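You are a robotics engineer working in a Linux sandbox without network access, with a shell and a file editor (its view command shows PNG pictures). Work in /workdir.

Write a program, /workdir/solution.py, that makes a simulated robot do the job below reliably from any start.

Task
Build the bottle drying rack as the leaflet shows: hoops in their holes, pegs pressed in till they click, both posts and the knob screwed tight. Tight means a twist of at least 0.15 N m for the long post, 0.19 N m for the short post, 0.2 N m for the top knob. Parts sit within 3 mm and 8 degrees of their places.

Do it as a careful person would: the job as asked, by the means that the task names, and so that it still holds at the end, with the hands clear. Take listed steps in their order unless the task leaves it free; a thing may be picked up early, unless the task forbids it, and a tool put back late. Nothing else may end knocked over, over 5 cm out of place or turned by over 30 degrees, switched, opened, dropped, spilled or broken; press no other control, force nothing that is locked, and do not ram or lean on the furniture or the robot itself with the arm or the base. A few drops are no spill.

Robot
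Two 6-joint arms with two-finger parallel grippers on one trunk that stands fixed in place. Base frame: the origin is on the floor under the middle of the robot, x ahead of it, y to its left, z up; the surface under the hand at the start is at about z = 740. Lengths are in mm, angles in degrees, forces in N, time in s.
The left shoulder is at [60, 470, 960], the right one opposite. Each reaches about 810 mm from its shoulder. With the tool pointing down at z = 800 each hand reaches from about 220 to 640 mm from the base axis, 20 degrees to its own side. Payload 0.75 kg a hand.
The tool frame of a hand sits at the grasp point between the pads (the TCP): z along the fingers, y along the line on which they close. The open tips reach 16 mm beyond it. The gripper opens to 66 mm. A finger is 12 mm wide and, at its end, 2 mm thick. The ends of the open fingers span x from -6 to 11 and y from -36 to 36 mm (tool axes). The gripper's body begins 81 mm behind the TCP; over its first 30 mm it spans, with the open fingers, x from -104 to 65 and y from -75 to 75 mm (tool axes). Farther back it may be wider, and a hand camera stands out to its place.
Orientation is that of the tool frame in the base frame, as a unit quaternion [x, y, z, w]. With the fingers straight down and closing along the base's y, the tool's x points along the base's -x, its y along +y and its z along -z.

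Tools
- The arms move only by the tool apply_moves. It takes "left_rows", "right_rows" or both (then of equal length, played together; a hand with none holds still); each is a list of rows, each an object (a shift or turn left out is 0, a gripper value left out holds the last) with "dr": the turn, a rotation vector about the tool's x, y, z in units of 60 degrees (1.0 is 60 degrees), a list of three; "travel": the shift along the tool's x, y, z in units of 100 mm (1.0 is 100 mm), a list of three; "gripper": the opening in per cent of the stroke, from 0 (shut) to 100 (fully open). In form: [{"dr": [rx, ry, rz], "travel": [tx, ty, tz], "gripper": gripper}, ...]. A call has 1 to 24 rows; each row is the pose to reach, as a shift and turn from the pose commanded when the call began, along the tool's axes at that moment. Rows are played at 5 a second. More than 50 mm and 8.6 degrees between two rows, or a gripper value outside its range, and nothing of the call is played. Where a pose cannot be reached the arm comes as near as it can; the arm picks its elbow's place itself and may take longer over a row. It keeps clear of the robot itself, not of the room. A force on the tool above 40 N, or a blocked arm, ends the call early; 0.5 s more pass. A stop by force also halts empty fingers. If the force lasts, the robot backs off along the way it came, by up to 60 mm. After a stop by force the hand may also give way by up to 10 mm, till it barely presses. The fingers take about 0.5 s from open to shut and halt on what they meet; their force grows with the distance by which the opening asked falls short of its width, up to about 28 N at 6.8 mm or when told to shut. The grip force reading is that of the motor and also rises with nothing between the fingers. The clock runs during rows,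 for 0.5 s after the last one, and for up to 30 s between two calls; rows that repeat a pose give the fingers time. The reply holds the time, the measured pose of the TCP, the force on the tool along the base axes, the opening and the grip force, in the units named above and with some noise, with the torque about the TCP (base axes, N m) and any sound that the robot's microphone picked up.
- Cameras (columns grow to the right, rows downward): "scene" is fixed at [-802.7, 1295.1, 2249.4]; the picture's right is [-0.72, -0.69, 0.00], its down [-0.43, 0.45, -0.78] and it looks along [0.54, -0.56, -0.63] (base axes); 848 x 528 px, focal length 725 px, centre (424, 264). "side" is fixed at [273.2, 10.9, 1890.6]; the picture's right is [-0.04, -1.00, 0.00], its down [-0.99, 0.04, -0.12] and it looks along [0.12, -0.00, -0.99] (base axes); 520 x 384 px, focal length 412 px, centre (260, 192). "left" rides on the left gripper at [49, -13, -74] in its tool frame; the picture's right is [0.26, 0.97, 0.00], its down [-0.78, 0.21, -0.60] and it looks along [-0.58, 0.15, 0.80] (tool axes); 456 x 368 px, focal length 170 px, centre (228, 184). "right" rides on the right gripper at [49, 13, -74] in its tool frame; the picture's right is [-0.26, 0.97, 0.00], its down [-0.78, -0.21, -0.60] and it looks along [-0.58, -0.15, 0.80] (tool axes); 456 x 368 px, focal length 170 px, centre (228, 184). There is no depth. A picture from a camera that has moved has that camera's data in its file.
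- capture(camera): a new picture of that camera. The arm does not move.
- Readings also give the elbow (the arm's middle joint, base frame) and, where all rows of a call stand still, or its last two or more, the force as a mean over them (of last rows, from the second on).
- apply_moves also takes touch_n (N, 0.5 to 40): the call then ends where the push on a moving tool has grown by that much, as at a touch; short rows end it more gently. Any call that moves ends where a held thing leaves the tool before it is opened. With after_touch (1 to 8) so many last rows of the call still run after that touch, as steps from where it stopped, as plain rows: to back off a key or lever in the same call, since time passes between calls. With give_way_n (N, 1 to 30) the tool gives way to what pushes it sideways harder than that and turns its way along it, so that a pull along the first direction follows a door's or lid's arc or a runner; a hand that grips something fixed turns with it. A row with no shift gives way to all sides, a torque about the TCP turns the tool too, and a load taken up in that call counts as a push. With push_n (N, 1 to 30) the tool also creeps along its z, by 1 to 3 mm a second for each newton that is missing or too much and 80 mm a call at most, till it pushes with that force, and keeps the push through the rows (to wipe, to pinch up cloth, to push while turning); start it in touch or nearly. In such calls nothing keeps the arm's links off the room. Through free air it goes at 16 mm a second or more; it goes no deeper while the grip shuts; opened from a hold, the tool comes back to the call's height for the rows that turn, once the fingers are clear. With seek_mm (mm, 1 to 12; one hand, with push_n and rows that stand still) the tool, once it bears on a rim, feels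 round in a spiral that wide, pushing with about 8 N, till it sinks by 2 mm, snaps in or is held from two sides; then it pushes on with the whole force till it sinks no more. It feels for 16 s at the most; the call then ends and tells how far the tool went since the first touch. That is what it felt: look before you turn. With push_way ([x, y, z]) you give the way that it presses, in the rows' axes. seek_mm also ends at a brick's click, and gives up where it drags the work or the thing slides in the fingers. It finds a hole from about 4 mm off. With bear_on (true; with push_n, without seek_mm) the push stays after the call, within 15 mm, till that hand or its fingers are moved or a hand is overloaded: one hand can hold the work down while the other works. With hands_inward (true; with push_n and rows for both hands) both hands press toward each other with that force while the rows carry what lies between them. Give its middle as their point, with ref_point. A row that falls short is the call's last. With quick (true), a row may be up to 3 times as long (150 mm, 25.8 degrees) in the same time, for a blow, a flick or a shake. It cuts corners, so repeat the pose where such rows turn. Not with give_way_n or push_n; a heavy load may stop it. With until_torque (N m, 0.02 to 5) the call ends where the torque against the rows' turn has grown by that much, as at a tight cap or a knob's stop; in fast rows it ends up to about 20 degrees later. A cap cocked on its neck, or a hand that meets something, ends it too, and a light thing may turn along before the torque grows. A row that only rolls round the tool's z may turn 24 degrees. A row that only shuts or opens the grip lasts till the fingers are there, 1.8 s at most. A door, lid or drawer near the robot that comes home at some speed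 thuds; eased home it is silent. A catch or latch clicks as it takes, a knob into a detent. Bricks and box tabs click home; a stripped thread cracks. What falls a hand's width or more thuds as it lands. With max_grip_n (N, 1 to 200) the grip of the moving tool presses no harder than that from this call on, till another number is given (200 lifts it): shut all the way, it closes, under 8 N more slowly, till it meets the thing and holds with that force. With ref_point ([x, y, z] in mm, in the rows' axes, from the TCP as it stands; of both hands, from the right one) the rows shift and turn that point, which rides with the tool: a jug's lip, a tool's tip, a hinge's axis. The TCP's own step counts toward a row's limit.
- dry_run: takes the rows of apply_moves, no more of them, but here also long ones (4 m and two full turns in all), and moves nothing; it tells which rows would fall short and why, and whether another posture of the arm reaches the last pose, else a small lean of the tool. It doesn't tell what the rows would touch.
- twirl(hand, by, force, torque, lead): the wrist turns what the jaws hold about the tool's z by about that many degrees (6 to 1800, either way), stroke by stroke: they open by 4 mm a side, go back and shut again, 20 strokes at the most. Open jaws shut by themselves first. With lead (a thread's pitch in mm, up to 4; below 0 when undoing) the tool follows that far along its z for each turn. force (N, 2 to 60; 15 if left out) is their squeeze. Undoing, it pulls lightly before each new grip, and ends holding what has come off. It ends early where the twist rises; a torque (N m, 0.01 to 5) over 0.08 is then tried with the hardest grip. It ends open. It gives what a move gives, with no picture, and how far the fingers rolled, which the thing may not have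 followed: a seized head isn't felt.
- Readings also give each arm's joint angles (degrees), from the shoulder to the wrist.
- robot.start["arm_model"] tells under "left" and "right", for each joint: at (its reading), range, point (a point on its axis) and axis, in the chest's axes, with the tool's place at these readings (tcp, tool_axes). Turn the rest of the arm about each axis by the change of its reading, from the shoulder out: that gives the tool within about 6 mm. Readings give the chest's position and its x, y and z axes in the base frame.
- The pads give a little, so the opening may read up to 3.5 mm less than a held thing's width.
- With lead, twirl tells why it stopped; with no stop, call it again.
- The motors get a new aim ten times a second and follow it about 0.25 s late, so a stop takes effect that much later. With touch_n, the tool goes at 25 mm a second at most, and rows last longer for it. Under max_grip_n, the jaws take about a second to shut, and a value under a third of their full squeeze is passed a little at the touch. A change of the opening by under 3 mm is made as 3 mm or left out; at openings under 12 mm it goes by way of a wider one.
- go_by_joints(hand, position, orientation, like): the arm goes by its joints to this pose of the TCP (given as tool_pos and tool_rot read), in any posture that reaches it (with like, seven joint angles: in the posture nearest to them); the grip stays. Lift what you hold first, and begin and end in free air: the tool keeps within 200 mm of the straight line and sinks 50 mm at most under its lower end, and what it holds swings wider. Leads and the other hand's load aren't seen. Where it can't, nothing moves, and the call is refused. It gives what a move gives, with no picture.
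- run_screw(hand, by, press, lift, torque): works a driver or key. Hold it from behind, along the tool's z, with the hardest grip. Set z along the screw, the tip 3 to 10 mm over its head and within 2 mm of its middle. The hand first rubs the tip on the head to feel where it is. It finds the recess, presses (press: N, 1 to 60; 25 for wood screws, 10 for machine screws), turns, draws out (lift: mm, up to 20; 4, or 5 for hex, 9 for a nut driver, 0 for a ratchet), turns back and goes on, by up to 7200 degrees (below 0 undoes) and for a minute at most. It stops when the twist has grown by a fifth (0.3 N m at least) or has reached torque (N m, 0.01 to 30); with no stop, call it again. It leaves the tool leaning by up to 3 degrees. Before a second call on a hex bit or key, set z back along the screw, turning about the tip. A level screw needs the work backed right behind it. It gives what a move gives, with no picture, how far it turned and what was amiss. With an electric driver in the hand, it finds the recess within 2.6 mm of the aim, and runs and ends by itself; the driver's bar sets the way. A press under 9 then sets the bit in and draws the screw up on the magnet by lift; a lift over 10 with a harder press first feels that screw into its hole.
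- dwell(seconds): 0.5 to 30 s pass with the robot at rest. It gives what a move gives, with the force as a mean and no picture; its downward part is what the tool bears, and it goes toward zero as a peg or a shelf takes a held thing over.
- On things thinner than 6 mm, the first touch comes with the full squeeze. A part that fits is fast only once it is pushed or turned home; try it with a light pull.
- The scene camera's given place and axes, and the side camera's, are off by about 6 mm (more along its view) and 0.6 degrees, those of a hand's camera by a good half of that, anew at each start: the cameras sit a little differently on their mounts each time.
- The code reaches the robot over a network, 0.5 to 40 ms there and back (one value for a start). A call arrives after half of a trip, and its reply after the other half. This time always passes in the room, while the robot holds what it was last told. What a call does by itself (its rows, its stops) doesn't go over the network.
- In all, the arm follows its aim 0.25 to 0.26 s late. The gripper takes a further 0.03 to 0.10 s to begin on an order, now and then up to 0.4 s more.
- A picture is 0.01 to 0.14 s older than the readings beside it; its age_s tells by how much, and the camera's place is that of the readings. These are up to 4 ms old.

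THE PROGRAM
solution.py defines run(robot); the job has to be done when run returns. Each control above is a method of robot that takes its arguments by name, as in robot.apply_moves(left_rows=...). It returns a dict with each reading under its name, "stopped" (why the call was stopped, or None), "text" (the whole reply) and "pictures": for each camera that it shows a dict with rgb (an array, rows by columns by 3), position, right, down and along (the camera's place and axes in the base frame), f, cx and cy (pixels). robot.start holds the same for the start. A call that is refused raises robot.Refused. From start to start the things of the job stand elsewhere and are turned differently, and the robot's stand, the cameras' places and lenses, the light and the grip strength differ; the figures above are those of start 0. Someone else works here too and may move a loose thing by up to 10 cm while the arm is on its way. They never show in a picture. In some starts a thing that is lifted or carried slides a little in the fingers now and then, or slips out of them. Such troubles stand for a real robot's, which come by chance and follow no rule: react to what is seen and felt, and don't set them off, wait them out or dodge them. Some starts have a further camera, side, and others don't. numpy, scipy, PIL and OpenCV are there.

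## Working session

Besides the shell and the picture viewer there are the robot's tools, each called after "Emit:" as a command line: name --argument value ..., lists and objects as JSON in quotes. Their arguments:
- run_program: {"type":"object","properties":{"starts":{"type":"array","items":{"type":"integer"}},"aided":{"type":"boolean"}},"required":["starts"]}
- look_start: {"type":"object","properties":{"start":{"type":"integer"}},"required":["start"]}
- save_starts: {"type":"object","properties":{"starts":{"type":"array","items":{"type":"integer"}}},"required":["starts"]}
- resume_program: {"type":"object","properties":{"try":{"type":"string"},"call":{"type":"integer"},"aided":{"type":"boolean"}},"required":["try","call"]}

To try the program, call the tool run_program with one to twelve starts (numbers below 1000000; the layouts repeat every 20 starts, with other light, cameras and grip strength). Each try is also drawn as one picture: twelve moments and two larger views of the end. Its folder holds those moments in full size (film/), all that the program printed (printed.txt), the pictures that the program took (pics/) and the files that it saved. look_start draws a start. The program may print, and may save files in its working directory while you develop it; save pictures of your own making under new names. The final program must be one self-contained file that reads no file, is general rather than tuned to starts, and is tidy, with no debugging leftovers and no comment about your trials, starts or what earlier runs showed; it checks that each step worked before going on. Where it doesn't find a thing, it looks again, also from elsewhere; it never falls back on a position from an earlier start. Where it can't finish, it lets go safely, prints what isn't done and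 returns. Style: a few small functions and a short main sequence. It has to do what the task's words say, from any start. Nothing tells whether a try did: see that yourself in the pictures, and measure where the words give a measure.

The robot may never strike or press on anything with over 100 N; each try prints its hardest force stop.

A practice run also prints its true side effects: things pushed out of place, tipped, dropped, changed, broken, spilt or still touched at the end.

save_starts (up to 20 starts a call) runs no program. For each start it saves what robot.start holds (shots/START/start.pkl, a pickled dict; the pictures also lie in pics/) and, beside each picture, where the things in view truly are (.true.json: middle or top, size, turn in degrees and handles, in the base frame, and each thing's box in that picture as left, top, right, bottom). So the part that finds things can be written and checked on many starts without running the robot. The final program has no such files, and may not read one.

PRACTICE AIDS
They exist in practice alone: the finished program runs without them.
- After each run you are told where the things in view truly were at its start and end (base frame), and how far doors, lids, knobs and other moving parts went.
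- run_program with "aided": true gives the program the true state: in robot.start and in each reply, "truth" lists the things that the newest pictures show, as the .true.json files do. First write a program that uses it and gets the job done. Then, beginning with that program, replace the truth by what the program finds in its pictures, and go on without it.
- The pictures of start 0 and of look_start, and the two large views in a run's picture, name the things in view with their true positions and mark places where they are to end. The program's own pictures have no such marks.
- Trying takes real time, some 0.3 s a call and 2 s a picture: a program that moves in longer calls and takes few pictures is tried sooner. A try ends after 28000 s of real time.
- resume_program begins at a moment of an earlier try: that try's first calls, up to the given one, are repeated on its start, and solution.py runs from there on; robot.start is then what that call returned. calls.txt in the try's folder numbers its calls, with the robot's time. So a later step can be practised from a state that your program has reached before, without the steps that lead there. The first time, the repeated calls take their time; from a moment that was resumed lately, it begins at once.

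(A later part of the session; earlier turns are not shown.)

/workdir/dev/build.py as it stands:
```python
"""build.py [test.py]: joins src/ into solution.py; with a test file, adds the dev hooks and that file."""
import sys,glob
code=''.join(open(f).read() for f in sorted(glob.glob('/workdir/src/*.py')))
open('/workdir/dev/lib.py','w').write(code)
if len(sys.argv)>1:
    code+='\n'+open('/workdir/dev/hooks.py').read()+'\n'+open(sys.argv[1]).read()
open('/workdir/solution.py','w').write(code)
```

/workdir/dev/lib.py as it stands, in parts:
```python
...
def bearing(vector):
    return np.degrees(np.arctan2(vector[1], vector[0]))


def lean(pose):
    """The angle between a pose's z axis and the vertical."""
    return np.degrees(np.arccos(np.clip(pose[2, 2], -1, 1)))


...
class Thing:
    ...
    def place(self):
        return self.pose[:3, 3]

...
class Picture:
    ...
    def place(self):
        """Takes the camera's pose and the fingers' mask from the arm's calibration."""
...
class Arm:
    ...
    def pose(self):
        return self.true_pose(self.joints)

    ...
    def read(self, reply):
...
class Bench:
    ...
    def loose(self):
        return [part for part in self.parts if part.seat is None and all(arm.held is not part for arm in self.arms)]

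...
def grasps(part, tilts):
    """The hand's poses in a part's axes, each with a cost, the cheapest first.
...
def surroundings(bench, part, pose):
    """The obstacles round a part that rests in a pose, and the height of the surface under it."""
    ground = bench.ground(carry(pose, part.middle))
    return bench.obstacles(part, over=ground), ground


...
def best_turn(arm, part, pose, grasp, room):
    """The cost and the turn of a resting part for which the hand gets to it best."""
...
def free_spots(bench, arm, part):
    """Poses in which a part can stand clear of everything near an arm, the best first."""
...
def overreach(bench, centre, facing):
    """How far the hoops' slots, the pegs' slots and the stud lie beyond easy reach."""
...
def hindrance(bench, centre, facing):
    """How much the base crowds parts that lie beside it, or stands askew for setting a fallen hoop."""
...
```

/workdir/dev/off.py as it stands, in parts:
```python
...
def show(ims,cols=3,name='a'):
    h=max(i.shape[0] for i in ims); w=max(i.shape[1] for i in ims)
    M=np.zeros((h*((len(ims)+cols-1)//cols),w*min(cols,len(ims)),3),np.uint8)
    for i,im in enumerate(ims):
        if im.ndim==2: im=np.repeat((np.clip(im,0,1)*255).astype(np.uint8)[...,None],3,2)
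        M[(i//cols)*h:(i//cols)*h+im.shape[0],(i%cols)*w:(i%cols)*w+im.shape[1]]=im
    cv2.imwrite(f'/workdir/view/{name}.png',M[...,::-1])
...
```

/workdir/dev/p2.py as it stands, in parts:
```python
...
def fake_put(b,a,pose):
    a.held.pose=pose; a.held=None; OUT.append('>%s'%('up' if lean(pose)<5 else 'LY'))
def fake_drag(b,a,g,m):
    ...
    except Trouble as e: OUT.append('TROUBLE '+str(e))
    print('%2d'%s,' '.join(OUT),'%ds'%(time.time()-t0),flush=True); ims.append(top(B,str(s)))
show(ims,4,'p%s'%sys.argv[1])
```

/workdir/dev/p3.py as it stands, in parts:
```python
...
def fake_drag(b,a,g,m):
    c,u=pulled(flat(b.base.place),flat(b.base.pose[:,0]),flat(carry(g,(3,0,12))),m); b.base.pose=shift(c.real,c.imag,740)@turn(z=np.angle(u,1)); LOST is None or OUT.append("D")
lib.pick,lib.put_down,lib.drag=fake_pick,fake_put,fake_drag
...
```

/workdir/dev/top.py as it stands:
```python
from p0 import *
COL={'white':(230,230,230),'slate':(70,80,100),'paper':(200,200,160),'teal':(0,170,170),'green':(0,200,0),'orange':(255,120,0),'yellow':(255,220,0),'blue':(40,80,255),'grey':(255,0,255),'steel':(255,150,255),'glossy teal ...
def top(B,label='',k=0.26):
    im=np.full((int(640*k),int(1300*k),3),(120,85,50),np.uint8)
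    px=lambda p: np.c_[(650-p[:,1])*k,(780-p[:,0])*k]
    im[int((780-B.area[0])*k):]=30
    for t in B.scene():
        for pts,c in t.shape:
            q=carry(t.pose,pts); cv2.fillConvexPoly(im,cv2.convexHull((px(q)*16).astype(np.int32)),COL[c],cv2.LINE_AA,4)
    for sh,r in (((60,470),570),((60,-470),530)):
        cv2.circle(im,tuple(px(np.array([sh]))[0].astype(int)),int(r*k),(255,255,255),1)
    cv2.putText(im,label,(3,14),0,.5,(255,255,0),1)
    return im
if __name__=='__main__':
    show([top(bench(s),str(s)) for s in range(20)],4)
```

```bash
cd /workdir; cat src/50_world* src/60_handling*
```

```text
# ------------------------------------------------------------------ what is on the table

Grip = collections.namedtuple("Grip", "height width heading aside", defaults=(0, 0))
HOOP_GRIPS = [Grip(75, 11, 90), Grip(45, 56.6), *(Grip(z, 6.6, 0, y) for z in (45, 25) for y in (25, -25))]
PEG_GRIPS = {"orange": [Grip(z, 12) for z in (77, 55, 33)], "green": [Grip(z, 12) for z in (95, 132, 68, 40)]}


class Part(Thing):
    """A part of the rack. Its origin is at its foot, its seat is its pose on the base."""

    def __init__(self, name, shape, period, grips, rest, rise=0.0):
        super().__init__(name, shape)
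        self.period = period  # it looks the same after such a turn about its axis
        self.grips = grips    # where it can be held, the best first
        self.rest = rest      # its axis' height when it lies on its side
        self.rise = rise      # what it adds to the tower's height
        self.middle = np.array([0, 0, HUB / 2 if period == 90 else max(grips).height * 0.6])
        self.ends = [np.eye(4), shift(z=np.ptp(shape[0][0][:, 2]) + 2 * shape[0][0][:, 2].min()) @ turn(y=180)]
        self.girth = max(norm(points[:, :2], axis=1).max() for points, _ in shape)

    def width(self, grasp):
        """Its thickness between the fingers."""
        return min(self.grips, key=lambda grip: abs(wrap(bearing(grasp[:, 1]) - 90 - grip.heading, 180))
                   + abs(grasp[1, 3] - grip.aside)).width


class Bench:
    """The arms and all that is known of the table."""

    def __init__(self, robot):
        self.arms = self.right, self.left = Arm(robot, "right"), Arm(robot, "left")
        self.base, self.leaflet = Thing("rack base", base_shape()), Thing("leaflet", leaflet_shape())
        self.mat, self.insert = Thing("mat", tray_shape(*MAT_HALF)), Thing("insert", insert_shape())
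        self.hoops = [Part("hoop", hoop_shape(), 180, HOOP_GRIPS, 4.5) for _ in HOOP_SLOTS]
        self.pegs = {colour: [Part(f"{colour} peg", peg_shape(colour), 10, PEG_GRIPS[colour], 7) for _ in slots]
                     for colour, slots in PEG_SLOTS.items()}
        self.posts = [Part(name, post_shape(name), 10, [Grip(z, 26) for z in (top - 8, top / 2, 12)], 13, top)
                      for name, top in POST_BODY.items()]
        self.crowns = [Part(f"{colour} crown", crown_shape(colour), 90, [Grip(18.5, 31)], None, HUB)
                       for colour in CROWN_ARM]
        self.knob = Part("top knob", knob_shape(), 10, [Grip(29, 32)], 16)
        self.tower = [*self.crowns, self.knob, *self.posts]
        self.parts = [*self.hoops, *self.pegs["orange"], *self.pegs["green"], *self.tower]
        self.area = None

    def loose(self):
        return [part for part in self.parts if part.seat is None and all(arm.held is not part for arm in self.arms)]

    def seated(self):
        return [part for part in self.parts if part.seat is not None]

    def arms_for(self, part):
        """The arms that can set a part, first the one on whose side it is laid out."""
        return [self.right] if part in self.tower else [self.left, self.right]

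    def other(self, arm):
        return self.left if arm is self.right else self.right

    def half(self, arm):
        """The part of the table that an arm searches, as (x, x, y, y)."""
        near, _, right, left = self.area
        return (near + 15, 780, -100, left) if arm is self.left else (near + 15, 780, right, 100)

    def scene(self, *without):
        """All things that have been found, with those in a hand or on the base put in place."""
        for part in self.seated():
            part.pose = self.base.pose @ part.seat
        for arm in self.arms:
            if arm.held:
                arm.held.pose = arm.pose @ inv(arm.grasp)
        things = [self.base, self.leaflet, self.mat, self.insert, *self.parts]
        return [thing for thing in things if thing.pose is not None and thing not in without]

    def tower_seat(self):
        """The seat of the tower's next part."""
        return shift(*STUD, FLOOR + sum(part.rise for part in self.seated()))

    def ground(self, point):
        """The height of the surface at a point."""
        tower = self.base.pose @ self.tower_seat()
        if norm(tower[:2, 3] - point[:2]) < 13:
            return tower[2, 3]
        for thing, half, top in ((self.base, BASE_HALF, FLOOR), (self.mat, MAT_HALF, 5), (self.insert, INSERT_HALF, 5)):
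            if thing.pose is not None and (abs(carry(inv(thing.pose), point)[:2]) < half).all():
                return TABLE + top
        return TABLE

    def obstacles(self, *without, over=TABLE):
        points = np.concatenate([carry(thing.pose, thing.skin) for thing in self.scene(*without)])
        return cKDTree(points[points[:, 2] > over + 5], balanced_tree=False)


def gap(obstacles, poses, points, enough=20.0):
    """How near these points of the tool frame come to the obstacles in any of the poses."""
    moved = np.concatenate([carry(pose, points) for pose in poses])
    moved = moved[moved[:, 2] < obstacles.maxes[2] + enough]
    return obstacles.query(moved, distance_upper_bound=enough)[0].min(initial=enough)


def stances(part, floor):
    """The ways a part may stand or lie, each with the turns to try and its look-alikes."""
    yield shift(z=floor), np.arange(0, part.period, 10 if part.period == 10 else 6), part.ends[:1]
    if part.rest:
        likes = [shift(z=along) @ end for along in (0, 9, -9) for end in part.ends]
        yield shift(-part.middle[2], 0, floor + part.rest) @ turn(y=90), np.arange(0, 360, 8), likes


def likeness(bench, part, pose, pictures):
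    """Fits a part to the pictures, starting from a pose. Returns how well it matches, and its pose."""
    trial, views = Thing(part.name, part.shape, pose), [copy.copy(picture) for picture in pictures]
    share, length = fit(views, bench.scene(part) + [trial], about(trial), (), (8, 7, 5, 4, 3, 2, 2))[trial]
    return share * ramp(length, 20, 60), trial.pose


def locate(bench, part, pictures, area, floor):
    """Searches the pictures for a part, standing or lying. Returns how sure the best find is, and its pose."""
    best = 0, None
    for stance, yaws, ends in stances(part, floor):
        for score, pose in search(pictures, part.shape, stance, yaws, area, bench.scene(part), count=5):
            for end in ends if score > 0.35 and best[0] < 0.7 else ():
                guess = shift(z=bench.ground(carry(pose, part.middle)) - floor) @ pose @ end
                share, found = likeness(bench, part, guess, pictures)
                if share * score ** 0.5 > best[0]:
                    best = share * score ** 0.5, found
        if best[0] > 0.7:
            break
    return best


def locate_base(bench, pictures):
    """Fits the base where it is thought to be or, failing that, where the pictures show it."""
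    def poses():
        yield base.pose
        for _, pose in search(pictures, base.shape, shift(z=TABLE), np.arange(0, 360, 4), (250, 720, -350, 350), slack=6):
            yield pose

    base, before = bench.base, bench.base.pose
    for base.pose in poses():
        trials = [copy.copy(picture) for picture in pictures]
        share, length = fit(trials, bench.scene(), about(base, ON_TABLE), (), (14, 10, 8, 5, 3, 2, 2), STEADY)[base]
        if share > 0.6 and length > 100:
            return
    base.pose = before
    raise Moved(base)


def table_area(pictures):
    """The table top's extent as (x, x, y, y), from where the colour of wood sets in most sharply."""
    xs, ys = np.arange(140, 780, 4.0), np.arange(-820, 820, 4.0)
    wood = layer([(picture, np.float32(~picture.blind)) for picture in pictures], "wood", TABLE, xs, ys, 0) ** 4
    ahead = np.convolve(wood[abs(ys) < 450].mean(0), [1, 1, 0, -1, -1], "same")
    across = np.convolve(wood[:, xs > 300].mean(1), [1, 1, 0, -1, -1], "same")
    return (xs[np.argmax(ahead * (xs > 150) * (xs < 360))], xs[-1],
            ys[np.argmax(across * (abs(ys + 630) < 170))], ys[np.argmin(across * (abs(ys - 600) < 200))])


def place_fixtures(bench, pictures):
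    """Finds the leaflet and the two trays, and the tray's tint in each camera."""
    foot = [(block((0, 100), (-210, 210), (0, 1)), "paper")]
    bench.leaflet.pose = search(pictures, foot, shift(z=TABLE), np.arange(-40, 40, 2), (520, 820, -300, 300),
                                [bench.base])[0][1]
    for arm, tray, area in ((bench.left, bench.insert, (300, 600, 120, 540)),
                            (bench.right, bench.mat, (300, 600, -580, -200))):
        own = [picture for picture in pictures if picture.arm is arm]
        tray.pose = search(own, tray.shape[:1], shift(z=TABLE), np.arange(-180, 0, 3), area, [bench.base])[0][1]
        fit(own, bench.scene(), about(tray, ON_TABLE), [bench.base], (8, 5, 3))
        inside = [picture.blueness()[(paint(picture, [tray])[0] >= 0) & ~picture.blind] for picture in own]
        arm.cast = float(np.median(np.concatenate(inside)))


# ------------------------------------------------------------------ moving among things

CLEAR = 35.0  # how far the hand stands back from a grip
IN_HAND = (2.5, .5, 2, .7, 4, .7)
SLIPS = [shift(x, 0, z) @ turn(y=angle) for z in (0, 6, 12, 24, 36) for x in (0, 4, -4)
         for angle in (0, 8, -8, 18, -18)]


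def load_skin(arm, opening):
    """The surface of the hand and of what it holds, in the tool frame."""
    held = [carry(inv(arm.grasp), arm.held.skin)] if arm.held else []
    return np.concatenate([hand_skin(opening), *held])


def swing(arm, start, goal):
    """Poses on the way from start to goal by the joints."""
    first, last = arm.posture(start), arm.posture(goal)
    for count in itertools.count(int(abs(last - first).max() / 14) + 1):
        poses = [arm.true_pose(joints) for joints in np.linspace(first, last, count + 1)]
        steps = np.array([to_six(inv(a) @ b) for a, b in zip(poses, poses[1:])])
        if norm(steps[:, :3], axis=1).max() < 32 and norm(steps[:, 3:], axis=1).max() < 6.5:
            return poses[1:]


def raised(arm, pose, height):
    """The pose lifted to a height, and drawn in or out as far as the arm needs."""
    for reach in sorted(range(-200, 120, 10), key=abs):
        moved = carry(turn(z=arm.heading(pose[:3, 3])), (reach, 0, max(height - pose[2, 3], 0)))
        if arm.reaches(shift(*moved) @ pose, margin=2):
            return shift(*moved) @ pose
    return pose


def travel(bench, arm, goal, gripper=None, low=TABLE):
    """Goes to a pose over the lowest way that keeps clear of everything, the other arm parked."""
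    if goal is not arm.home:
        park(bench, bench.other(arm))
    obstacles, points = bench.obstacles(arm.held), load_skin(arm, max(arm.opening, gripper or 0))[::2]
    start, ways = arm.pose, []

    def room(poses):
        lowest = min(carry(pose, points)[:, 2].min() for pose in poses)
        return min(gap(obstacles, poses, points), lowest - TABLE)

    ends = 0.8 * room([start, goal])
    for height in range(int(max(min(start[2, 3], goal[2, 3]), low)), 1160, 25):
        first, last = raised(arm, start, height), raised(arm, goal, height)
        up, across, down = line(start, first, 20), swing(arm, first, last), line(last, goal, 20)
        spare = min(room(up + down) - min(ends, 10), room(across) - 16)
        ways.append((spare, up + across + down))
        if spare >= 0:
            break
    spare, poses = max(ways, key=lambda way: way[0])
    if spare < 0 and room(poses) < min(4, ends):
        raise Trouble(f"the {arm.name} arm finds no clear way")
    arm.run(poses, gripper)


def park(bench, arm):
    if norm(arm.pose[:3, 3] - arm.home[:3, 3]) > 30:
        travel(bench, arm, arm.home, low=TABLE + 260)


def glance(bench, arm, thing, earlier=()):
    """Measures a thing in a new picture, which it returns."""
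    picture, before, fits = arm.look(), thing.pose, []
    for reaches in ((7, 5, 3, 2, 2), (24, 18, 12, 7, 5, 3, 2, 2)):
        thing.pose, views = before, [copy.copy(view) for view in (*earlier, picture)]
        loose = about(thing, ON_TABLE if thing is bench.base else None)
        fits.append((fit(views, bench.scene(), loose, (), reaches, STEADY)[thing][0], thing.pose, views[-1]))
        if fits[0][0] > 0.7:
            break
    share, thing.pose, picture = max(fits, key=lambda found: found[0])
    if share < 0.5:
        thing.pose = before
        raise Moved(thing)
    return picture


def check_ends(bench, part, picture):
    """Makes sure that a lying part has not been taken end for end."""
    (share, _), (other, pose) = (likeness(bench, part, part.pose @ end, [picture]) for end in part.ends)
    if other > share + 0.1:
        part.pose = pose
        raise Trouble(f"the {part} lies the other way round")


def check_grip(bench, arm, picture):
    """Measures how the held part sits in the fingers, where it may have slid or swung."""
    part, scene, best = arm.held, bench.scene(), (0.3, arm.grasp)
    if not arm.holds(arm.width):
        raise Trouble(f"the {part} has slipped out")
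    for slip in SLIPS:
        part.pose = arm.pose @ slip @ inv(arm.grasp)
        share, length = fit([copy.copy(picture)], scene, {part: (arm.pose, IN_HAND)}, (), (7, 5, 3, 2, 2), STEADY)[part]
        merit = share * ramp(length, 0, 24) - norm(to_six(slip)) / 120
        if merit > best[0] + 0.1:
            best = merit, inv(part.pose) @ arm.pose
        if merit > 0.7:
            break
    arm.grasp = best[1]


# ------------------------------------------------------------------ choosing grips

@functools.cache
def grasps(part, tilts):
    """The hand's poses in a part's axes, each with a cost, the cheapest first.

    The lower grips are for a part that lies. One leg of a hoop serves only to move it aside.
    """
    found, own = [], cKDTree(part.skin)
    for (rank, grip), tilt, flip in itertools.product(enumerate(part.grips), tilts, (0, 180)):
        if tilt >= (60 if grip.aside else 30 if rank > 1 else 0):
            for back in (0, 5, 9, 12, 15) if tilt > 25 and part.rest else [0]:
                grasp = (shift(0, grip.aside, grip.height) @ downward(grip.heading, tilt, flip)
                         @ shift(-2.5 * (part.period == 90), 0, -back))
                if gap(own, [grasp], hand_skin(grip.width + JAW_ROOM), 3) > 2.5:
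                    cost = (min(tilt, 45) / 15) ** 1.5 + flip / 180 + back / 5 + 2 * min(rank, 2) + grip.width / 10
                    found.append((cost, grasp))
    return sorted(found, key=lambda option: option[0])


def turned(part, pose):
    """All the poses in which the part looks as it does in this one."""
    return [pose @ turn(z=angle) for angle in range(0, 360, max(part.period, 15))]


def awkwardness(arm, hand):
    joints = _, _, elbow, twist, pitch, roll = arm.posture(hand)
    return (abs(twist) / 40 + abs(roll) / 120 + 3 * ramp(pitch, 35, 12) + 3 * ramp(elbow, 45, 24)
            + 3 * sum(abs(joints - mishap).max() < 18 for mishap in arm.mishaps))


def surroundings(bench, part, pose):
    """The obstacles round a part that rests in a pose, and the height of the surface under it."""
    ground = bench.ground(carry(pose, part.middle))
    return bench.obstacles(part, over=ground), ground


def way_in(hand):
    """Poses on the hand's way to a grip: down from above, then along its fingers."""
    back = hand @ shift(z=-CLEAR)
    return [hand, hand @ shift(z=-CLEAR / 2), *(shift(z=height) @ back for height in range(0, 120, 20))]


def best_turn(arm, part, pose, grasp, room):
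    """The cost and the turn of a resting part for which the hand gets to it best."""
    obstacles, ground = room
    points, options, best = hand_skin(part.width(grasp) + JAW_ROOM), [], (np.inf, None)
    for variant in turned(part, pose):
        hand = variant @ grasp
        if (arm.reaches(hand, 4) and (points @ hand[2, :3]).min() + hand[2, 3] > ground
                and arm.reaches(hand @ shift(z=-CLEAR), 1) and arm.reaches(shift(z=CLEAR) @ hand, 1)):
            options.append((awkwardness(arm, hand) + 12 * abs(hand[2, 1]), variant))
    for cost, variant in sorted(options, key=lambda option: option[0]):
        if cost < best[0]:
            clear = gap(obstacles, way_in(variant @ grasp), points, 14)
            if clear > 4 and cost + (14 - clear) / 2 < best[0]:
                best = cost + (14 - clear) / 2, variant
    return best


def plan(bench, arm, part, start, goals, tilts):
    """How to take a part from start to the first goal that works: (start, grasp, goal) or None."""
    here = surroundings(bench, part, start)
    grips = [(cost, grasp, functools.cache(functools.partial(best_turn, arm, part, start, grasp, here)))
             for cost, grasp in grasps(part, tilts)]
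    for goal in goals:
        best, there = (np.inf, None), surroundings(bench, part, goal)
        for cost, grasp, take in grips:
            if cost < best[0] and cost + take()[0] < best[0]:
                effort, end = best_turn(arm, part, goal, grasp, there)
                if cost + take()[0] + effort < best[0]:
                    best = cost + take()[0] + effort, (take()[1], grasp, end)
        if best[1]:
            return best[1]
    return None


# ------------------------------------------------------------------ taking and putting

def approach(bench, arm, thing, grasp, opening):
    """Brings the open fingers round a thing, measuring it on the way."""
    travel(bench, arm, thing.pose @ grasp @ shift(z=-CLEAR), opening)
    first = glance(bench, arm, thing)
    if lean(thing.pose) > 45:
        check_ends(bench, thing, first)
    arm.glide(thing.pose @ grasp @ shift(z=-20), pace=10)
    glance(bench, arm, thing, [first])
    arm.settle(thing.pose @ grasp, within=2)


def pick(bench, arm, part, grasp):
    approach(bench, arm, part, grasp, part.width(grasp) + JAW_ROOM)
    if lean(part.pose) > 45:
        arm.push(shift(z=-5) @ part.pose @ grasp)
    arm.grip(0)
    if not arm.holds(part.width(grasp)):
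        raise Moved(part)
    along_pads = to_six(inv(part.pose @ grasp) @ arm.pose) * (1, 0, 1, 0, 1, 0)
    arm.held, arm.grasp, arm.width = part, grasp @ to_pose(along_pads), part.width(grasp)
    arm.glide(shift(z=25) @ arm.pose, pace=7)


def let_go(arm):
    """Stops pressing, opens the fingers and draws them back."""
    arm.relax()
    if arm.held:
        arm.held.pose, arm.held = arm.pose @ inv(arm.grasp), None
    arm.grip(arm.opening + JAW_ROOM + 1)
    arm.glide(arm.pose @ shift(z=-CLEAR), pace=10)


def free_spots(bench, arm, part):
    """Poses in which a part can stand clear of everything near an arm, the best first."""
    tray = bench.mat if arm is bench.right else bench.insert
    others, spots = cKDTree(bench.obstacles(part, bench.mat, bench.insert).data[:, :2]), []
    for spot in block(np.arange(bench.area[0] + 70, 600, 20), tray.place[1] + arm.side * np.arange(-60, 240, 20), [0]):
        grounds = {bench.ground(spot + corner) for corner in block((-35, 35), (-35, 35), [0])}
        room = others.query(spot[:2])[0]
        edge = min(abs(spot[1] - side) for side in bench.area[2:])
        flaws = (len(grounds) > 1) + max(45 + part.girth - room, 0) / 10 + ramp(edge, 110, 60)
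        cost = 200 * flaws + abs(norm(spot[:2] - arm.shoulder[:2]) - 440) / 3 - min(room, 110)
        spots.append((cost, spot + max(grounds) * UP))
    chosen = []
    for _, spot in sorted(spots, key=lambda option: option[0]):
        if all(norm(spot - other) > 50 for other in chosen):
            chosen.append(spot)
    return [shift(*spot) for spot in chosen[:5]]


def put_down(bench, arm, pose):
    travel(bench, arm, shift(z=25) @ pose @ arm.grasp)
    check_grip(bench, arm, arm.look())
    arm.settle(shift(z=6) @ pose @ arm.grasp, within=3)
    arm.push(shift(z=-4) @ pose @ arm.grasp)
    let_go(arm)


def lay_down(bench, arm):
    """Lowers the held part, as it hangs under the hand, on to a free spot."""
    spot = free_spots(bench, arm, arm.held)[0]
    hand = spot @ downward(arm.heading(spot[:, 3])) @ shift(z=-load_skin(arm, arm.opening)[:, 2].max())
    put_down(bench, arm, hand @ inv(arm.grasp))


def lying_spots(bench, arm, part, spots):
    """Poses in which a part can lie on free spots so that the arm can stand it up from there."""
    for angle, spot in itertools.product((110, -110, 135, -135, 80, -80, 180, 45, -45), spots[:3]):
        pose = spot @ turn(z=arm.heading(spot[:, 3]) + angle) @ shift(-part.middle[2], 0, part.rest) @ turn(y=90)
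        room = surroundings(bench, part, pose)
        if any(best_turn(arm, part, pose, grasp, room)[0] < 5 for _, grasp in grasps(part, (48, 55))):
            yield pose


def bring_near(bench, part):
    """Stands a part near an arm or, if that cannot be done at once, lays it there. Returns whether it could."""
    for arm in bench.arms_for(part):
        spots = free_spots(bench, arm, part)
        way = part in bench.tower and plan(bench, arm, part, part.pose, spots, range(0, 75, 8))
        if not way and lean(part.pose) > 45:
            way = plan(bench, arm, part, part.pose, lying_spots(bench, arm, part, spots), range(50, 155, 10))
        if way:
            part.pose, grasp, goal = way
            pick(bench, arm, part, grasp)
            put_down(bench, arm, goal)
            return True
    return False


def clear_way(bench):
    """Takes loose parts away from between the trays, where the base has to move."""
    for part in bench.loose():
        if part.pose is not None and bench.mat.place[1] + 110 < carry(part.pose, part.middle)[1] < bench.insert.place[1] - 110:
            bring_near(bench, part)
```

```bash
cd /workdir; cat src/62_survey* src/70_steps*
```

```text
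# ------------------------------------------------------------------ looking round
# Views are (x, y) looked at, the hand's height and its roll.

SWEEPS = {"right": [(580, -60, 260, 0), (400, -150, 260, 60), (560, -230, 260, -20),
                    (380, -330, 250, 0), (560, -430, 260, -40), (430, -520, 280, -90)],
          "left": [(430, 200, 290, -50), (450, 280, 290, 0), (420, 400, 290, 60)]}
MIDDLE = [(360, 0, 270, -40), (500, 60, 270, 0), (340, 160, 270, 30)]
ELSEWHERE = [(0, 0, 0, 0), (-50, 40, 10, 35), (30, -50, 20, -35)]


def sweep(arm, views):
    pictures = []
    for x, y, height, roll in views:
        arm.glide(view_pose(arm, (x, y, TABLE), height, roll))
        pictures.append(arm.look())
    arm.glide(arm.home)
    return pictures


def hunt(bench, part, pictures):
    """Searches for a part on its arm's side, on the tower, on the base and on the other side."""
    x, y, top = (bench.base.pose @ bench.tower_seat())[:3, 3]
    corners = carry(bench.base.pose, block(*np.outer(BASE_HALF, (-1, 1)), [0]))
    own, best = bench.arms_for(part)[0], (0, None)
    for arm, area, floor in ((own, bench.half(own), TABLE + 3), (own, (x - 12, x + 12, y - 12, y + 12), top),
                             (own, np.sort(corners.T[:2])[:, ::3].ravel(), TABLE + FLOOR),
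                             (bench.other(own), bench.half(bench.other(own)), TABLE + 3)):
        if best[0] < 0.6:
            views = [picture for picture in pictures if picture.arm is arm]
            best = max(best, locate(bench, part, views, area, floor), key=lambda find: find[0])
    return best


def locate_parts(bench, pictures):
    """Finds each loose part where it was before or else anywhere, the plain cases first."""
    place_fixtures(bench, pictures)
    for picture in pictures:
        picture.mask_room(bench.area)
    for part in bench.loose():
        if part.pose is not None:
            share, pose = likeness(bench, part, part.pose, pictures)
            part.pose = pose if share > 0.6 else None
    for enough, part in itertools.product((0.66, 0.42), bench.loose()):
        if part.pose is None:
            sure, pose = hunt(bench, part, pictures)
            part.pose = pose if sure > enough else None


def survey(bench):
    """Calibrates both arms on the base and finds everything on the table."""
    views, pictures, fingers, bench.base.pose = [], [], {}, None
    for arm in bench.arms:
        arm.offsets, arm.mount = np.zeros(6), to_pose(MOUNTS[arm.name])
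        arm.glide(arm.home, gripper=STROKE)
    for arm in bench.arms:
        own = gather_views(arm, bench.base)
        views += own
        own += sweep(arm, SWEEPS[arm.name])
        fingers[arm] = sight_fingers(arm, own)
        pictures += own
    if solve_offsets(views, fingers, [bench.base]) > 0.5:
        raise Trouble("the views of the base do not agree")
    for picture in pictures:
        picture.place()
    bench.area = table_area(pictures)
    locate_parts(bench, pictures)


def look_round(bench, attempt):
    """Finds everything anew, each time from other places."""
    pictures = []
    for arm, views in ((bench.right, SWEEPS["right"]), (bench.left, MIDDLE + SWEEPS["left"])):
        arm.grip(STROKE)
        pictures += sweep(arm, np.add(views, ELSEWHERE[attempt % len(ELSEWHERE)]))
    locate_base(bench, pictures)
    locate_parts(bench, pictures)


def count_parts(bench):
    for part in bench.loose():
        if part.pose is None:
            raise Trouble(f"no {part} is to be seen")




# ------------------------------------------------------------------ putting parts in place

NUDGES = [(0, 0), (0, 0), (1.4, 0), (-1.4, 0), (0, 1.4), (0, -1.4)]
SLANTS = (0, 8, 16, 24, 32, 40, 48, 55)


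def over(bench, arm, seat, height):
    """The hand's pose in which the held part is that high over its seat."""
    return shift(z=height) @ bench.base.pose @ seat @ arm.grasp


def clearance(bench, arm, seat):
    """How high the held part's foot is over its seat."""
    return (arm.pose @ inv(arm.grasp) - bench.base.pose @ seat)[2, 3]


def next_seats(bench, parts, slots):
    """For each of these like parts that is still loose, the free slot farthest from the left arm."""
    seats = [shift(*slot, FLOOR) for slot in slots if all(norm(part.seat[:2, 3] - slot) > 10 for part in bench.seated())]
    seats.sort(key=lambda seat: norm((bench.base.pose @ seat)[:3, 3] - bench.left.shoulder))
    return {part: seats[-1] for part in parts if part.seat is None}


def fetch(bench, seats, tilts):
    """Gets one of the parts in hand. Returns the arm, and the part's seat turned to suit the grip."""
    base = bench.base
    for arm in bench.arms:
        if arm.held:
            goal = base.pose @ seats[arm.held] if arm.held in seats else None
            goal = goal if goal is None else best_turn(arm, arm.held, goal, arm.grasp, surroundings(bench, arm.held, goal))[1]
            if goal is None:
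                raise Trouble(f"the {arm.held} cannot be set as it is held")
            return arm, inv(base.pose) @ goal
    seen = [part for part in seats if part.pose is not None]
    for part in sorted(seen, key=lambda part: (lean(part.pose) < 45, part.middle[2], -norm(part.place - bench.left.shoulder))):
        for _ in range(3):
            for arm in bench.arms_for(part):
                way = plan(bench, arm, part, part.pose, [base.pose @ seats[part]], tilts)
                if way:
                    part.pose, grasp, goal = way
                    seat = inv(base.pose) @ goal
                    pick(bench, arm, part, grasp)
                    return arm, seat
            if not bring_near(bench, part):
                break
    raise Trouble(f"no {next(iter(seats))} is {'to be had' if seen else 'to be seen'}")


def pecks(bench, arm, seat, mouth, forces):
    """Tries the held part again and again at the mouth of its seat, which lies that high over it.

    Yields at each push how high the part stays. A hoop is measured beside its sockets, as
    its feet do not show against them.
    """
    aside = 20 * (arm.held in bench.hoops) * np.sign(carry(inv(bench.base.pose @ seat), arm.shoulder)[0])
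    for nudge in NUDGES:
        travel(bench, arm, over(bench, arm, seat @ shift(aside), mouth + 20))
        check_grip(bench, arm, glance(bench, arm, bench.base))
        arm.glide(over(bench, arm, seat, mouth + 7), pace=6)
        picture = glance(bench, arm, bench.base)
        if not aside:
            check_grip(bench, arm, picture)
        aim = shift(*nudge) @ over(bench, arm, seat, mouth)
        arm.settle(shift(z=3) @ aim, within=1.2)
        arm.push(shift(z=-3) @ aim)
        for force in forces:
            arm.press(aim, force)
            yield clearance(bench, arm, seat)
        arm.glide(shift(z=15) @ arm.pose, pace=6)
    raise Trouble(f"the {arm.held} does not go in")


def lower(bench, arm, seat, mouth, forces):
    for height in pecks(bench, arm, seat, mouth, forces):
        if height < mouth - 4:
            return


def misfit(bench, part, seat, pictures):
    """How the pictures show a part shifted and turned from its seat, as a pose, or None if they do not."""
    place = bench.base.pose @ seat
    seen = Thing(part.name, part.shape, place)
    share, length = fit(pictures, bench.scene(part) + [seen], about(seen, (1, 1, 2, 3, 3, 5)), [bench.base],
                        (8, 6, 4, 3, 2, 2), STEADY)[seen]
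    return inv(place) @ seen.pose if share > 0.4 and length > 15 else None


def set_on(bench, seats, mouth):
    """Sets a part loosely in its place, lets go and checks that it sits there."""
    arm, seat = fetch(bench, seats, SLANTS)
    part = arm.held
    lower(bench, arm, seat, mouth, (4, 6))
    arm.push(over(bench, arm, seat, -2))
    let_go(arm)
    error = misfit(bench, part, seat, [glance(bench, arm, bench.base)])
    if error is None or norm(error[:3, 3]) > 5 or lean(error) > 8 or abs(bearing(error[:, 0])) > 4:
        raise Trouble(f"the {part} does not sit in its place")
    part.seat = seat @ turn(z=bearing(error[:, 0]))


def set_hoop(bench):
    arrange(bench, (1, .25, .25))
    set_on(bench, next_seats(bench, bench.hoops, HOOP_SLOTS), PIN)


def pinch(bench, hoop, error):
    """Takes a leaning hoop by its top and stands it upright in its sockets."""
    place = bench.base.pose @ hoop.seat
    room, options = surroundings(bench, hoop, place), []
    for arm, (cost, grasp) in itertools.product(bench.arms, grasps(hoop, SLANTS)):
        effort, variant = best_turn(arm, hoop, place, grasp, room)
        if variant is not None and hoop.width(grasp) == hoop.grips[0].width:
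            options.append((cost + effort, arm, inv(bench.base.pose) @ variant @ grasp))
    if not options:
        raise Trouble("a hoop leans and no hand gets to it")
    _, arm, grasp = min(options, key=lambda option: option[0])
    aside = (hoop.seat @ error - hoop.seat)[:3] @ (inv(hoop.seat) @ grasp)[:, 3]
    approach(bench, arm, bench.base, shift(*aside) @ grasp, hoop.width(inv(hoop.seat) @ grasp) + JAW_ROOM)
    arm.grip(0)
    arm.settle(bench.base.pose @ grasp)
    let_go(arm)


def straighten_hoops(bench):
    """Looks at the hoops, which have play in their sockets, and pinches those that lean."""
    while any(hoop.seat is None for hoop in bench.hoops):
        set_hoop(bench)
    for _ in range(4):
        middle = carry(bench.base.pose, (*HOOP_SLOTS[1], 0))
        arm, pictures = min(bench.arms, key=lambda arm: norm(middle - arm.shoulder)), []
        for roll in (-40, 40):
            travel(bench, arm, view_pose(arm, middle, 270, roll), STROKE)
            pictures.append(glance(bench, arm, bench.base))
        errors = {hoop: misfit(bench, hoop, hoop.seat, pictures) for hoop in bench.hoops}
        for hoop, error in errors.items():
            if error is None:
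                hoop.seat = None
                raise Trouble("a hoop has left its sockets")
        leaning = [hoop for hoop, error in errors.items() if abs(carry(error, hoop.middle)[0]) > 2.4]
        if not leaning:
            return
        pinch(bench, leaning[0], errors[leaning[0]])
    raise Trouble("a hoop does not stand upright")


def press_peg(bench):
    """Presses a peg into its socket till it clicks."""
    arrange(bench, (0, 1, .7))
    orange, green = (next_seats(bench, bench.pegs[colour], slots) for colour, slots in PEG_SLOTS.items())
    arm, seat = fetch(bench, orange | green, SLANTS)
    peg, snaps = arm.held, arm.snaps
    lower(bench, arm, seat, PIN, (4, 7, 10))
    for force in range(10, 30, 3):
        arm.press(over(bench, arm, seat, 0), force)
        if arm.snaps > snaps:
            peg.seat, peg.carrier = seat, bench.base
            return let_go(arm)
        if clearance(bench, arm, seat) < -7:
            break
    raise Trouble(f"the {peg} does not click")


# ------------------------------------------------------------------ the tower

WRIST = 150.0  # how far the wrist rolls each way
TIGHT = {"long post": 0.15, "short post": 0.19, "top knob": 0.2}  # N m
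WRIST_FRICTION = 0.07


def set_crown(bench, crown):
    arrange(bench, (0, 0, 1))
    set_on(bench, {crown: bench.tower_seat()}, STUD_LENGTH)
    crown.carrier = bench.base


def seen_height(bench, arm):
    """The height of the held part's foot as the camera sees it against the base, lifted or not."""
    picture = arm.look()
    fit([picture], bench.scene(), {}, [bench.base], (12, 9, 6, 4, 3, 2, 2), (6, 6, 6, 2, 2, 2))
    return (picture.pose @ inv(arm.mount) @ inv(arm.grasp))[2, 3]


def is_fast(bench, arm):
    """Pulls lightly at the held part. If it is fast, it stays or the base comes along."""
    start, height = arm.pose, seen_height(bench, arm)
    arm.play([shift(z=7) @ start] * 3)
    if seen_height(bench, arm) > height + 3:
        return False
    arm.play([start] * 2)
    return True


def start_thread(bench, part):
    """Sets a post or the knob on its stud and turns it, till it has taken the thread."""
    arrange(bench, (0, 0, 1))
    arm, seat = fetch(bench, {part: bench.tower_seat()}, (0,))
    seat = seat @ turn(z=WRIST / 2 + arm.posture(over(bench, arm, seat, 0))[5])
    for _ in pecks(bench, arm, seat, 13 if part is bench.posts[0] else STUD_LENGTH - HUB, (4,)):
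        part.seat, foot = seat, shift(*(arm.pose @ inv(arm.grasp))[:3, 3])
        arm.play([shift(z=angle / 180) @ foot @ turn(z=angle) @ inv(foot) @ arm.pose
                  for angle in np.linspace(0, -1.5 * WRIST, 30)], force=2)
        arm.relax()
        if is_fast(bench, arm):
            return let_go(arm)
        part.seat = None


def stroke(bench, part):
    """Takes hold of a part on its thread and turns it on. Returns the twist it bears in the end."""
    arm, (hold, width, _, _) = bench.right, part.grips[0]
    place = carry(bench.base.pose @ part.seat, (0, 0, hold + 1))
    grasp = inv(bench.base.pose) @ shift(*place) @ downward(arm.heading(place))
    travel(bench, arm, bench.base.pose @ grasp @ shift(z=-30), width + JAW_ROOM)
    glance(bench, arm, bench.base)
    arm.roll(-WRIST)
    arm.settle(bench.base.pose @ grasp @ turn(z=-WRIST))
    arm.grip(0)
    if not arm.holds(width):
        part.seat = None
        raise Moved(part)
    twists, held = [], arm.opening
    if arm.roll(2 * WRIST - 10, until_torque=0.15):
        for _ in range(8):
            arm.move(np.tile([0, 0, 0, 0, 0, 5.0], (3, 1)))
            twists.append(arm.twist - WRIST_FRICTION)
            if sum(twists[-2:]) > 0.66 or arm.joints[5] > 163 or arm.opening < held - 2:
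                break
    let_go(arm)
    arm.roll(-arm.joints[5])
    return np.mean(twists[-3:] or 0.0)


def screw_on(bench, part):
    """Screws a post or the knob down, stroke by stroke, till it is tight."""
    if part.seat is None:
        start_thread(bench, part)
    twists, tight = [0.0], TIGHT[part.name]
    for _ in range(11):
        twists.append(stroke(bench, part))
        firm = sum(twist > tight / 2 for twist in twists)
        if max(twists) > tight + (0.02 if firm > 1 else 0.07) or firm == 4:
            break
    if max(twists) < tight / 2:
        part.seat = None
        raise Trouble(f"the {part} has not taken its thread")
    if max(twists) < tight:
        print(f"Not sure: the fingers slip on the {part} at {max(twists):.2f} N m")
    part.carrier = bench.base
```

```bash
cd /workdir/dev; cat > p3x.py <<'E'
import re,sys
src=open('p3.py').read()
src=src.replace('LOST is None or OUT.append("D")','LOST is None or OUT.append("\\nD(%.0f,%.0f,%.0f o%s h%.0f)"%(c.real,c.imag,np.angle(u,1),overreach(b,c,u).round(),hindrance(b,c,u)))')
exec(src)
E
python3 build.py t0.py >/dev/null 2>&1 || (cd ..; python3 dev/build.py dev/t0.py); timeout 500 python3 p3x.py 26 1
```

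```text
26 k7 z5 g [ 473.  215. -162.] 
D(430,-37,-119 o[45. 33.  0.] h0) 
D(417,-19,-122 o[13. 12.  0.] h3) 
D(430,-37,-119 o[45. 33.  0.] h0) 
D(417,-19,-122 o[13. 12.  0.] h3) 
D(430,-37,-119 o[45. 33.  0.] h0) 
D(417,-19,-122 o[13. 12.  0.] h3) 
D(430,-37,-119 o[45. 33.  0.] h0) 
D(417,-19,-122 o[13. 12.  0.] h3) 
D(430,-37,-119 o[45. 33.  0.] h0) 
D(417,-19,-122 o[13. 12.  0.] h3) 
D(430,-37,-119 o[45. 33.  0.] h0) 
D(417,-19,-122 o[13. 12.  0.] h3) 
D(430,-37,-119 o[45. 33.  0.] h0) 
D(417,-19,-122 o[13. 12.  0.] h3) 
D(430,-37,-119 o[45. 33.  0.] h0) 
D(417,-19,-122 o[13. 12.  0.] h3) Lg55/97 55s
```

```bash
cd /workdir/dev; timeout 560 python3 p2.py 2 7 12 17
```

```text
 2 s56f/55 >up dr0 dr24 dr0 [0 1 0] h16 h8 h8 o0 o0 o0 g24/95 g16/95 g16/95 l0 y0 s0/47 b0 t0 7s
 7 s90/47 >LY dl24 dr12 [ 0 35  0] h16 h8 h8 dr0 dl12 [84  0  0] o8 o0 o0 g24/95 g8/95 g0/95 l0 y0 s64/49 >up s0/47 b0 t0 8s
12 s90f/47 >LY dr0 [1 0 0] h16 h0 h0 o0 o0 o0 g0/95 g0/95 g0/95 l0 y0 s64/50 >up s0/47 b0 t0 6s
17 dr0 dl0 dr0 [ 0 13  0] h16 h8 h8 dr0 dl0 [116   0   0] o8 o0 o0 g24/95 g8/95 g0/95 l0 y0 s90f/47 >LY s90/47 >LY s90/47 >LY TROUBLE no short post is to be had 18s
```

```bash
cd /workdir/dev; cat top.py; cat > p2x.py <<'E'
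src=open('p2.py').read()
src=src.replace("OUT.append('>%s'%('up' if lean(pose)<5 else 'LY'))","OUT.append('>%s(%s,%.0f)'%('up' if lean(pose)<5 else 'LY',pose[:3,3].round(),bearing(pose[:,2])))")
src=src.replace("print('%2d'%s,","print(B.area,B.mat.place.round(),B.base.place.round(),[(p.name,p.place.round()) for p in B.loose()]); print('%2d'%s,")
exec(src)
E
timeout 500 python3 p2x.py 17
```

```text
from p0 import *
COL={'white':(230,230,230),'slate':(70,80,100),'paper':(200,200,160),'teal':(0,170,170),'green':(0,200,0),'orange':(255,120,0),'yellow':(255,220,0),'blue':(40,80,255),'grey':(255,0,255),'steel':(255,150,255),'glossy teal':(0,255,255)}
def top(B,label='',k=0.26):
    im=np.full((int(640*k),int(1300*k),3),(120,85,50),np.uint8)
    px=lambda p: np.c_[(650-p[:,1])*k,(780-p[:,0])*k]
    im[int((780-B.area[0])*k):]=30
    for t in B.scene():
        for pts,c in t.shape:
            q=carry(t.pose,pts); cv2.fillConvexPoly(im,cv2.convexHull((px(q)*16).astype(np.int32)),COL[c],cv2.LINE_AA,4)
    for sh,r in (((60,470),570),((60,-470),530)):
        cv2.circle(im,tuple(px(np.array([sh]))[0].astype(int)),int(r*k),(255,255,255),1)
    cv2.putText(im,label,(3,14),0,.5,(255,255,0),1)
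    return im
if __name__=='__main__':
    show([top(bench(s),str(s)) for s in range(20)],4)
(np.float64(188.0), np.float64(796.0), np.float64(-696.0), np.float64(508.0)) [ 383. -425.  741.] [337. -78. 740.] [('blue crown', array([ 343., -488.,  746.])), ('top knob', array([ 462., -504.,  746.])), ('short post', array([ 474., -389.,  758.]))]
17 dr0 dl0 dr0 [ 0 13  0] h16 h8 h8 dr0 dl0 [116   0   0] o8 o0 o0 g24/95 g8/95 g0/95 l0 y0 s90f/47 >LY([ 474. -389.  758.],125) s90/47 >LY([ 474. -389.  758.],125) s90/47 >LY([ 474. -389.  758.],125) TROUBLE no short post is to be had 19s
```

```bash
cd /workdir/dev; cat > p2y.py <<'E'
exec(open('p2x.py').read())
part=B.posts[1]; arm=B.right
spots=free_spots(B,arm,part); print([s[:3,3].round() for s in spots], part.pose.round(2))
here=surroundings(B,part,part.pose)
for cost,g in grasps(part,range(0,75,8)):
    t=best_turn(arm,part,part.pose,g,here)[0]
    if t<np.inf: print('tilt %.0f z%.0f'%(180-lean(g),g[2,3]),round(t,1),[round(best_turn(arm,part,s,g,surroundings(B,part,s))[0],1) for s in spots])
for cost,g in grasps(part,(48,55)):
    t=best_turn(arm,part,part.pose,g,here)[0]
    if t<np.inf: print('48/55 tilt %.0f z%.0f'%(180-lean(g),g[2,3]),round(t,1))
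show([top(B,'17',.6)],1,'a')
E
timeout 500 python3 p2y.py 17
```

```text
(np.float64(188.0), np.float64(796.0), np.float64(-696.0), np.float64(508.0)) [ 383. -425.  741.] [337. -78. 740.] [('blue crown', array([ 343., -488.,  746.])), ('top knob', array([ 462., -504.,  746.])), ('short post', array([ 474., -389.,  758.]))]
17 dr0 dl0 dr0 [ 0 13  0] h16 h8 h8 dr0 dl0 [116   0   0] o8 o0 o0 g24/95 g8/95 g0/95 l0 y0 s90f/47 >LY([ 474. -389.  758.],125) s90/47 >LY([ 474. -389.  758.],125) s90/47 >LY([ 474. -389.  758.],125) TROUBLE no short post is to be had 18s
[array([ 458., -365.,  745.]), array([ 558., -405.,  740.]), array([ 558., -585.,  740.]), array([ 578., -465.,  740.]), array([ 598., -525.,  740.])] [[  -0.    -0.8   -0.6  474.1]
 [   0.    -0.6    0.8 -388.6]
 [  -1.     0.     0.   758. ]
 [   0.     0.     0.     1. ]]
tilt 72 z49 1.7 [inf, inf, inf, inf, inf]
tilt 64 z51 6.0 [inf, inf, inf, inf, inf]
tilt 72 z50 1.7 [inf, inf, inf, inf, inf]
tilt 72 z29 5.8 [inf, inf, inf, inf, inf]
tilt 64 z52 6.2 [inf, inf, inf, inf, inf]
tilt 72 z51 1.7 [inf, inf, inf, inf, inf]
tilt 72 z30 5.2 [inf, inf, inf, inf, inf]
tilt 64 z54 6.7 [inf, inf, inf, inf, inf]
tilt 72 z52 1.7 [inf, inf, inf, inf, inf]
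tilt 72 z29 1.7 [inf, inf, inf, inf, inf]
tilt 72 z31 5.8 [inf, inf, inf, inf, inf]
tilt 56 z33 4.9 [inf, inf, inf, inf, inf]
tilt 64 z31 2.1 [inf, inf, inf, inf, inf]
tilt 72 z30 1.7 [inf, inf, inf, inf, inf]
tilt 72 z32 6.4 [inf, inf, inf, inf, inf]
tilt 64 z14 5.4 [inf, inf, inf, inf, inf]
tilt 72 z14 1.5 [inf, inf, inf, inf, inf]
tilt 56 z34 4.9 [inf, inf, inf, inf, inf]
tilt 64 z33 2.1 [inf, inf, inf, inf, inf]
tilt 72 z31 1.7 [inf, inf, inf, inf, inf]
tilt 64 z16 5.1 [inf, inf, inf, inf, inf]
tilt 72 z15 1.5 [inf, inf, inf, inf, inf]
tilt 56 z36 5.5 [inf, inf, inf, inf, inf]
tilt 64 z34 2.1 [inf, inf, inf, inf, inf]
tilt 72 z32 1.7 [inf, inf, inf, inf, inf]
tilt 72 z14 1.7 [inf, inf, inf, inf, inf]
tilt 64 z17 4.8 [inf, inf, inf, inf, inf]
tilt 72 z16 1.5 [inf, inf, inf, inf, inf]
tilt 56 z17 2.5 [inf, inf, inf, inf, inf]
tilt 64 z16 2.1 [inf, inf, inf, inf, inf]
tilt 72 z15 1.6 [inf, inf, inf, inf, inf]
tilt 64 z19 5.9 [inf, inf, inf, inf, inf]
tilt 72 z17 1.5 [inf, inf, inf, inf, inf]
tilt 56 z19 2.5 [inf, inf, inf, inf, inf]
tilt 64 z17 2.1 [inf, inf, inf, inf, inf]
tilt 72 z16 1.6 [inf, inf, inf, inf, inf]
tilt 48 z22 9.5 [inf, inf, inf, inf, inf]
tilt 56 z20 2.4 [inf, inf, inf, inf, inf]
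tilt 64 z19 2.1 [inf, inf, inf, inf, inf]
tilt 72 z17 1.6 [inf, inf, inf, inf, inf]
48/55 tilt 55 z33 6.5
48/55 tilt 55 z34 6.2
48/55 tilt 55 z36 6.8
48/55 tilt 55 z17 2.5
48/55 tilt 55 z19 2.5
48/55 tilt 48 z22 9.5
48/55 tilt 55 z21 2.5
```

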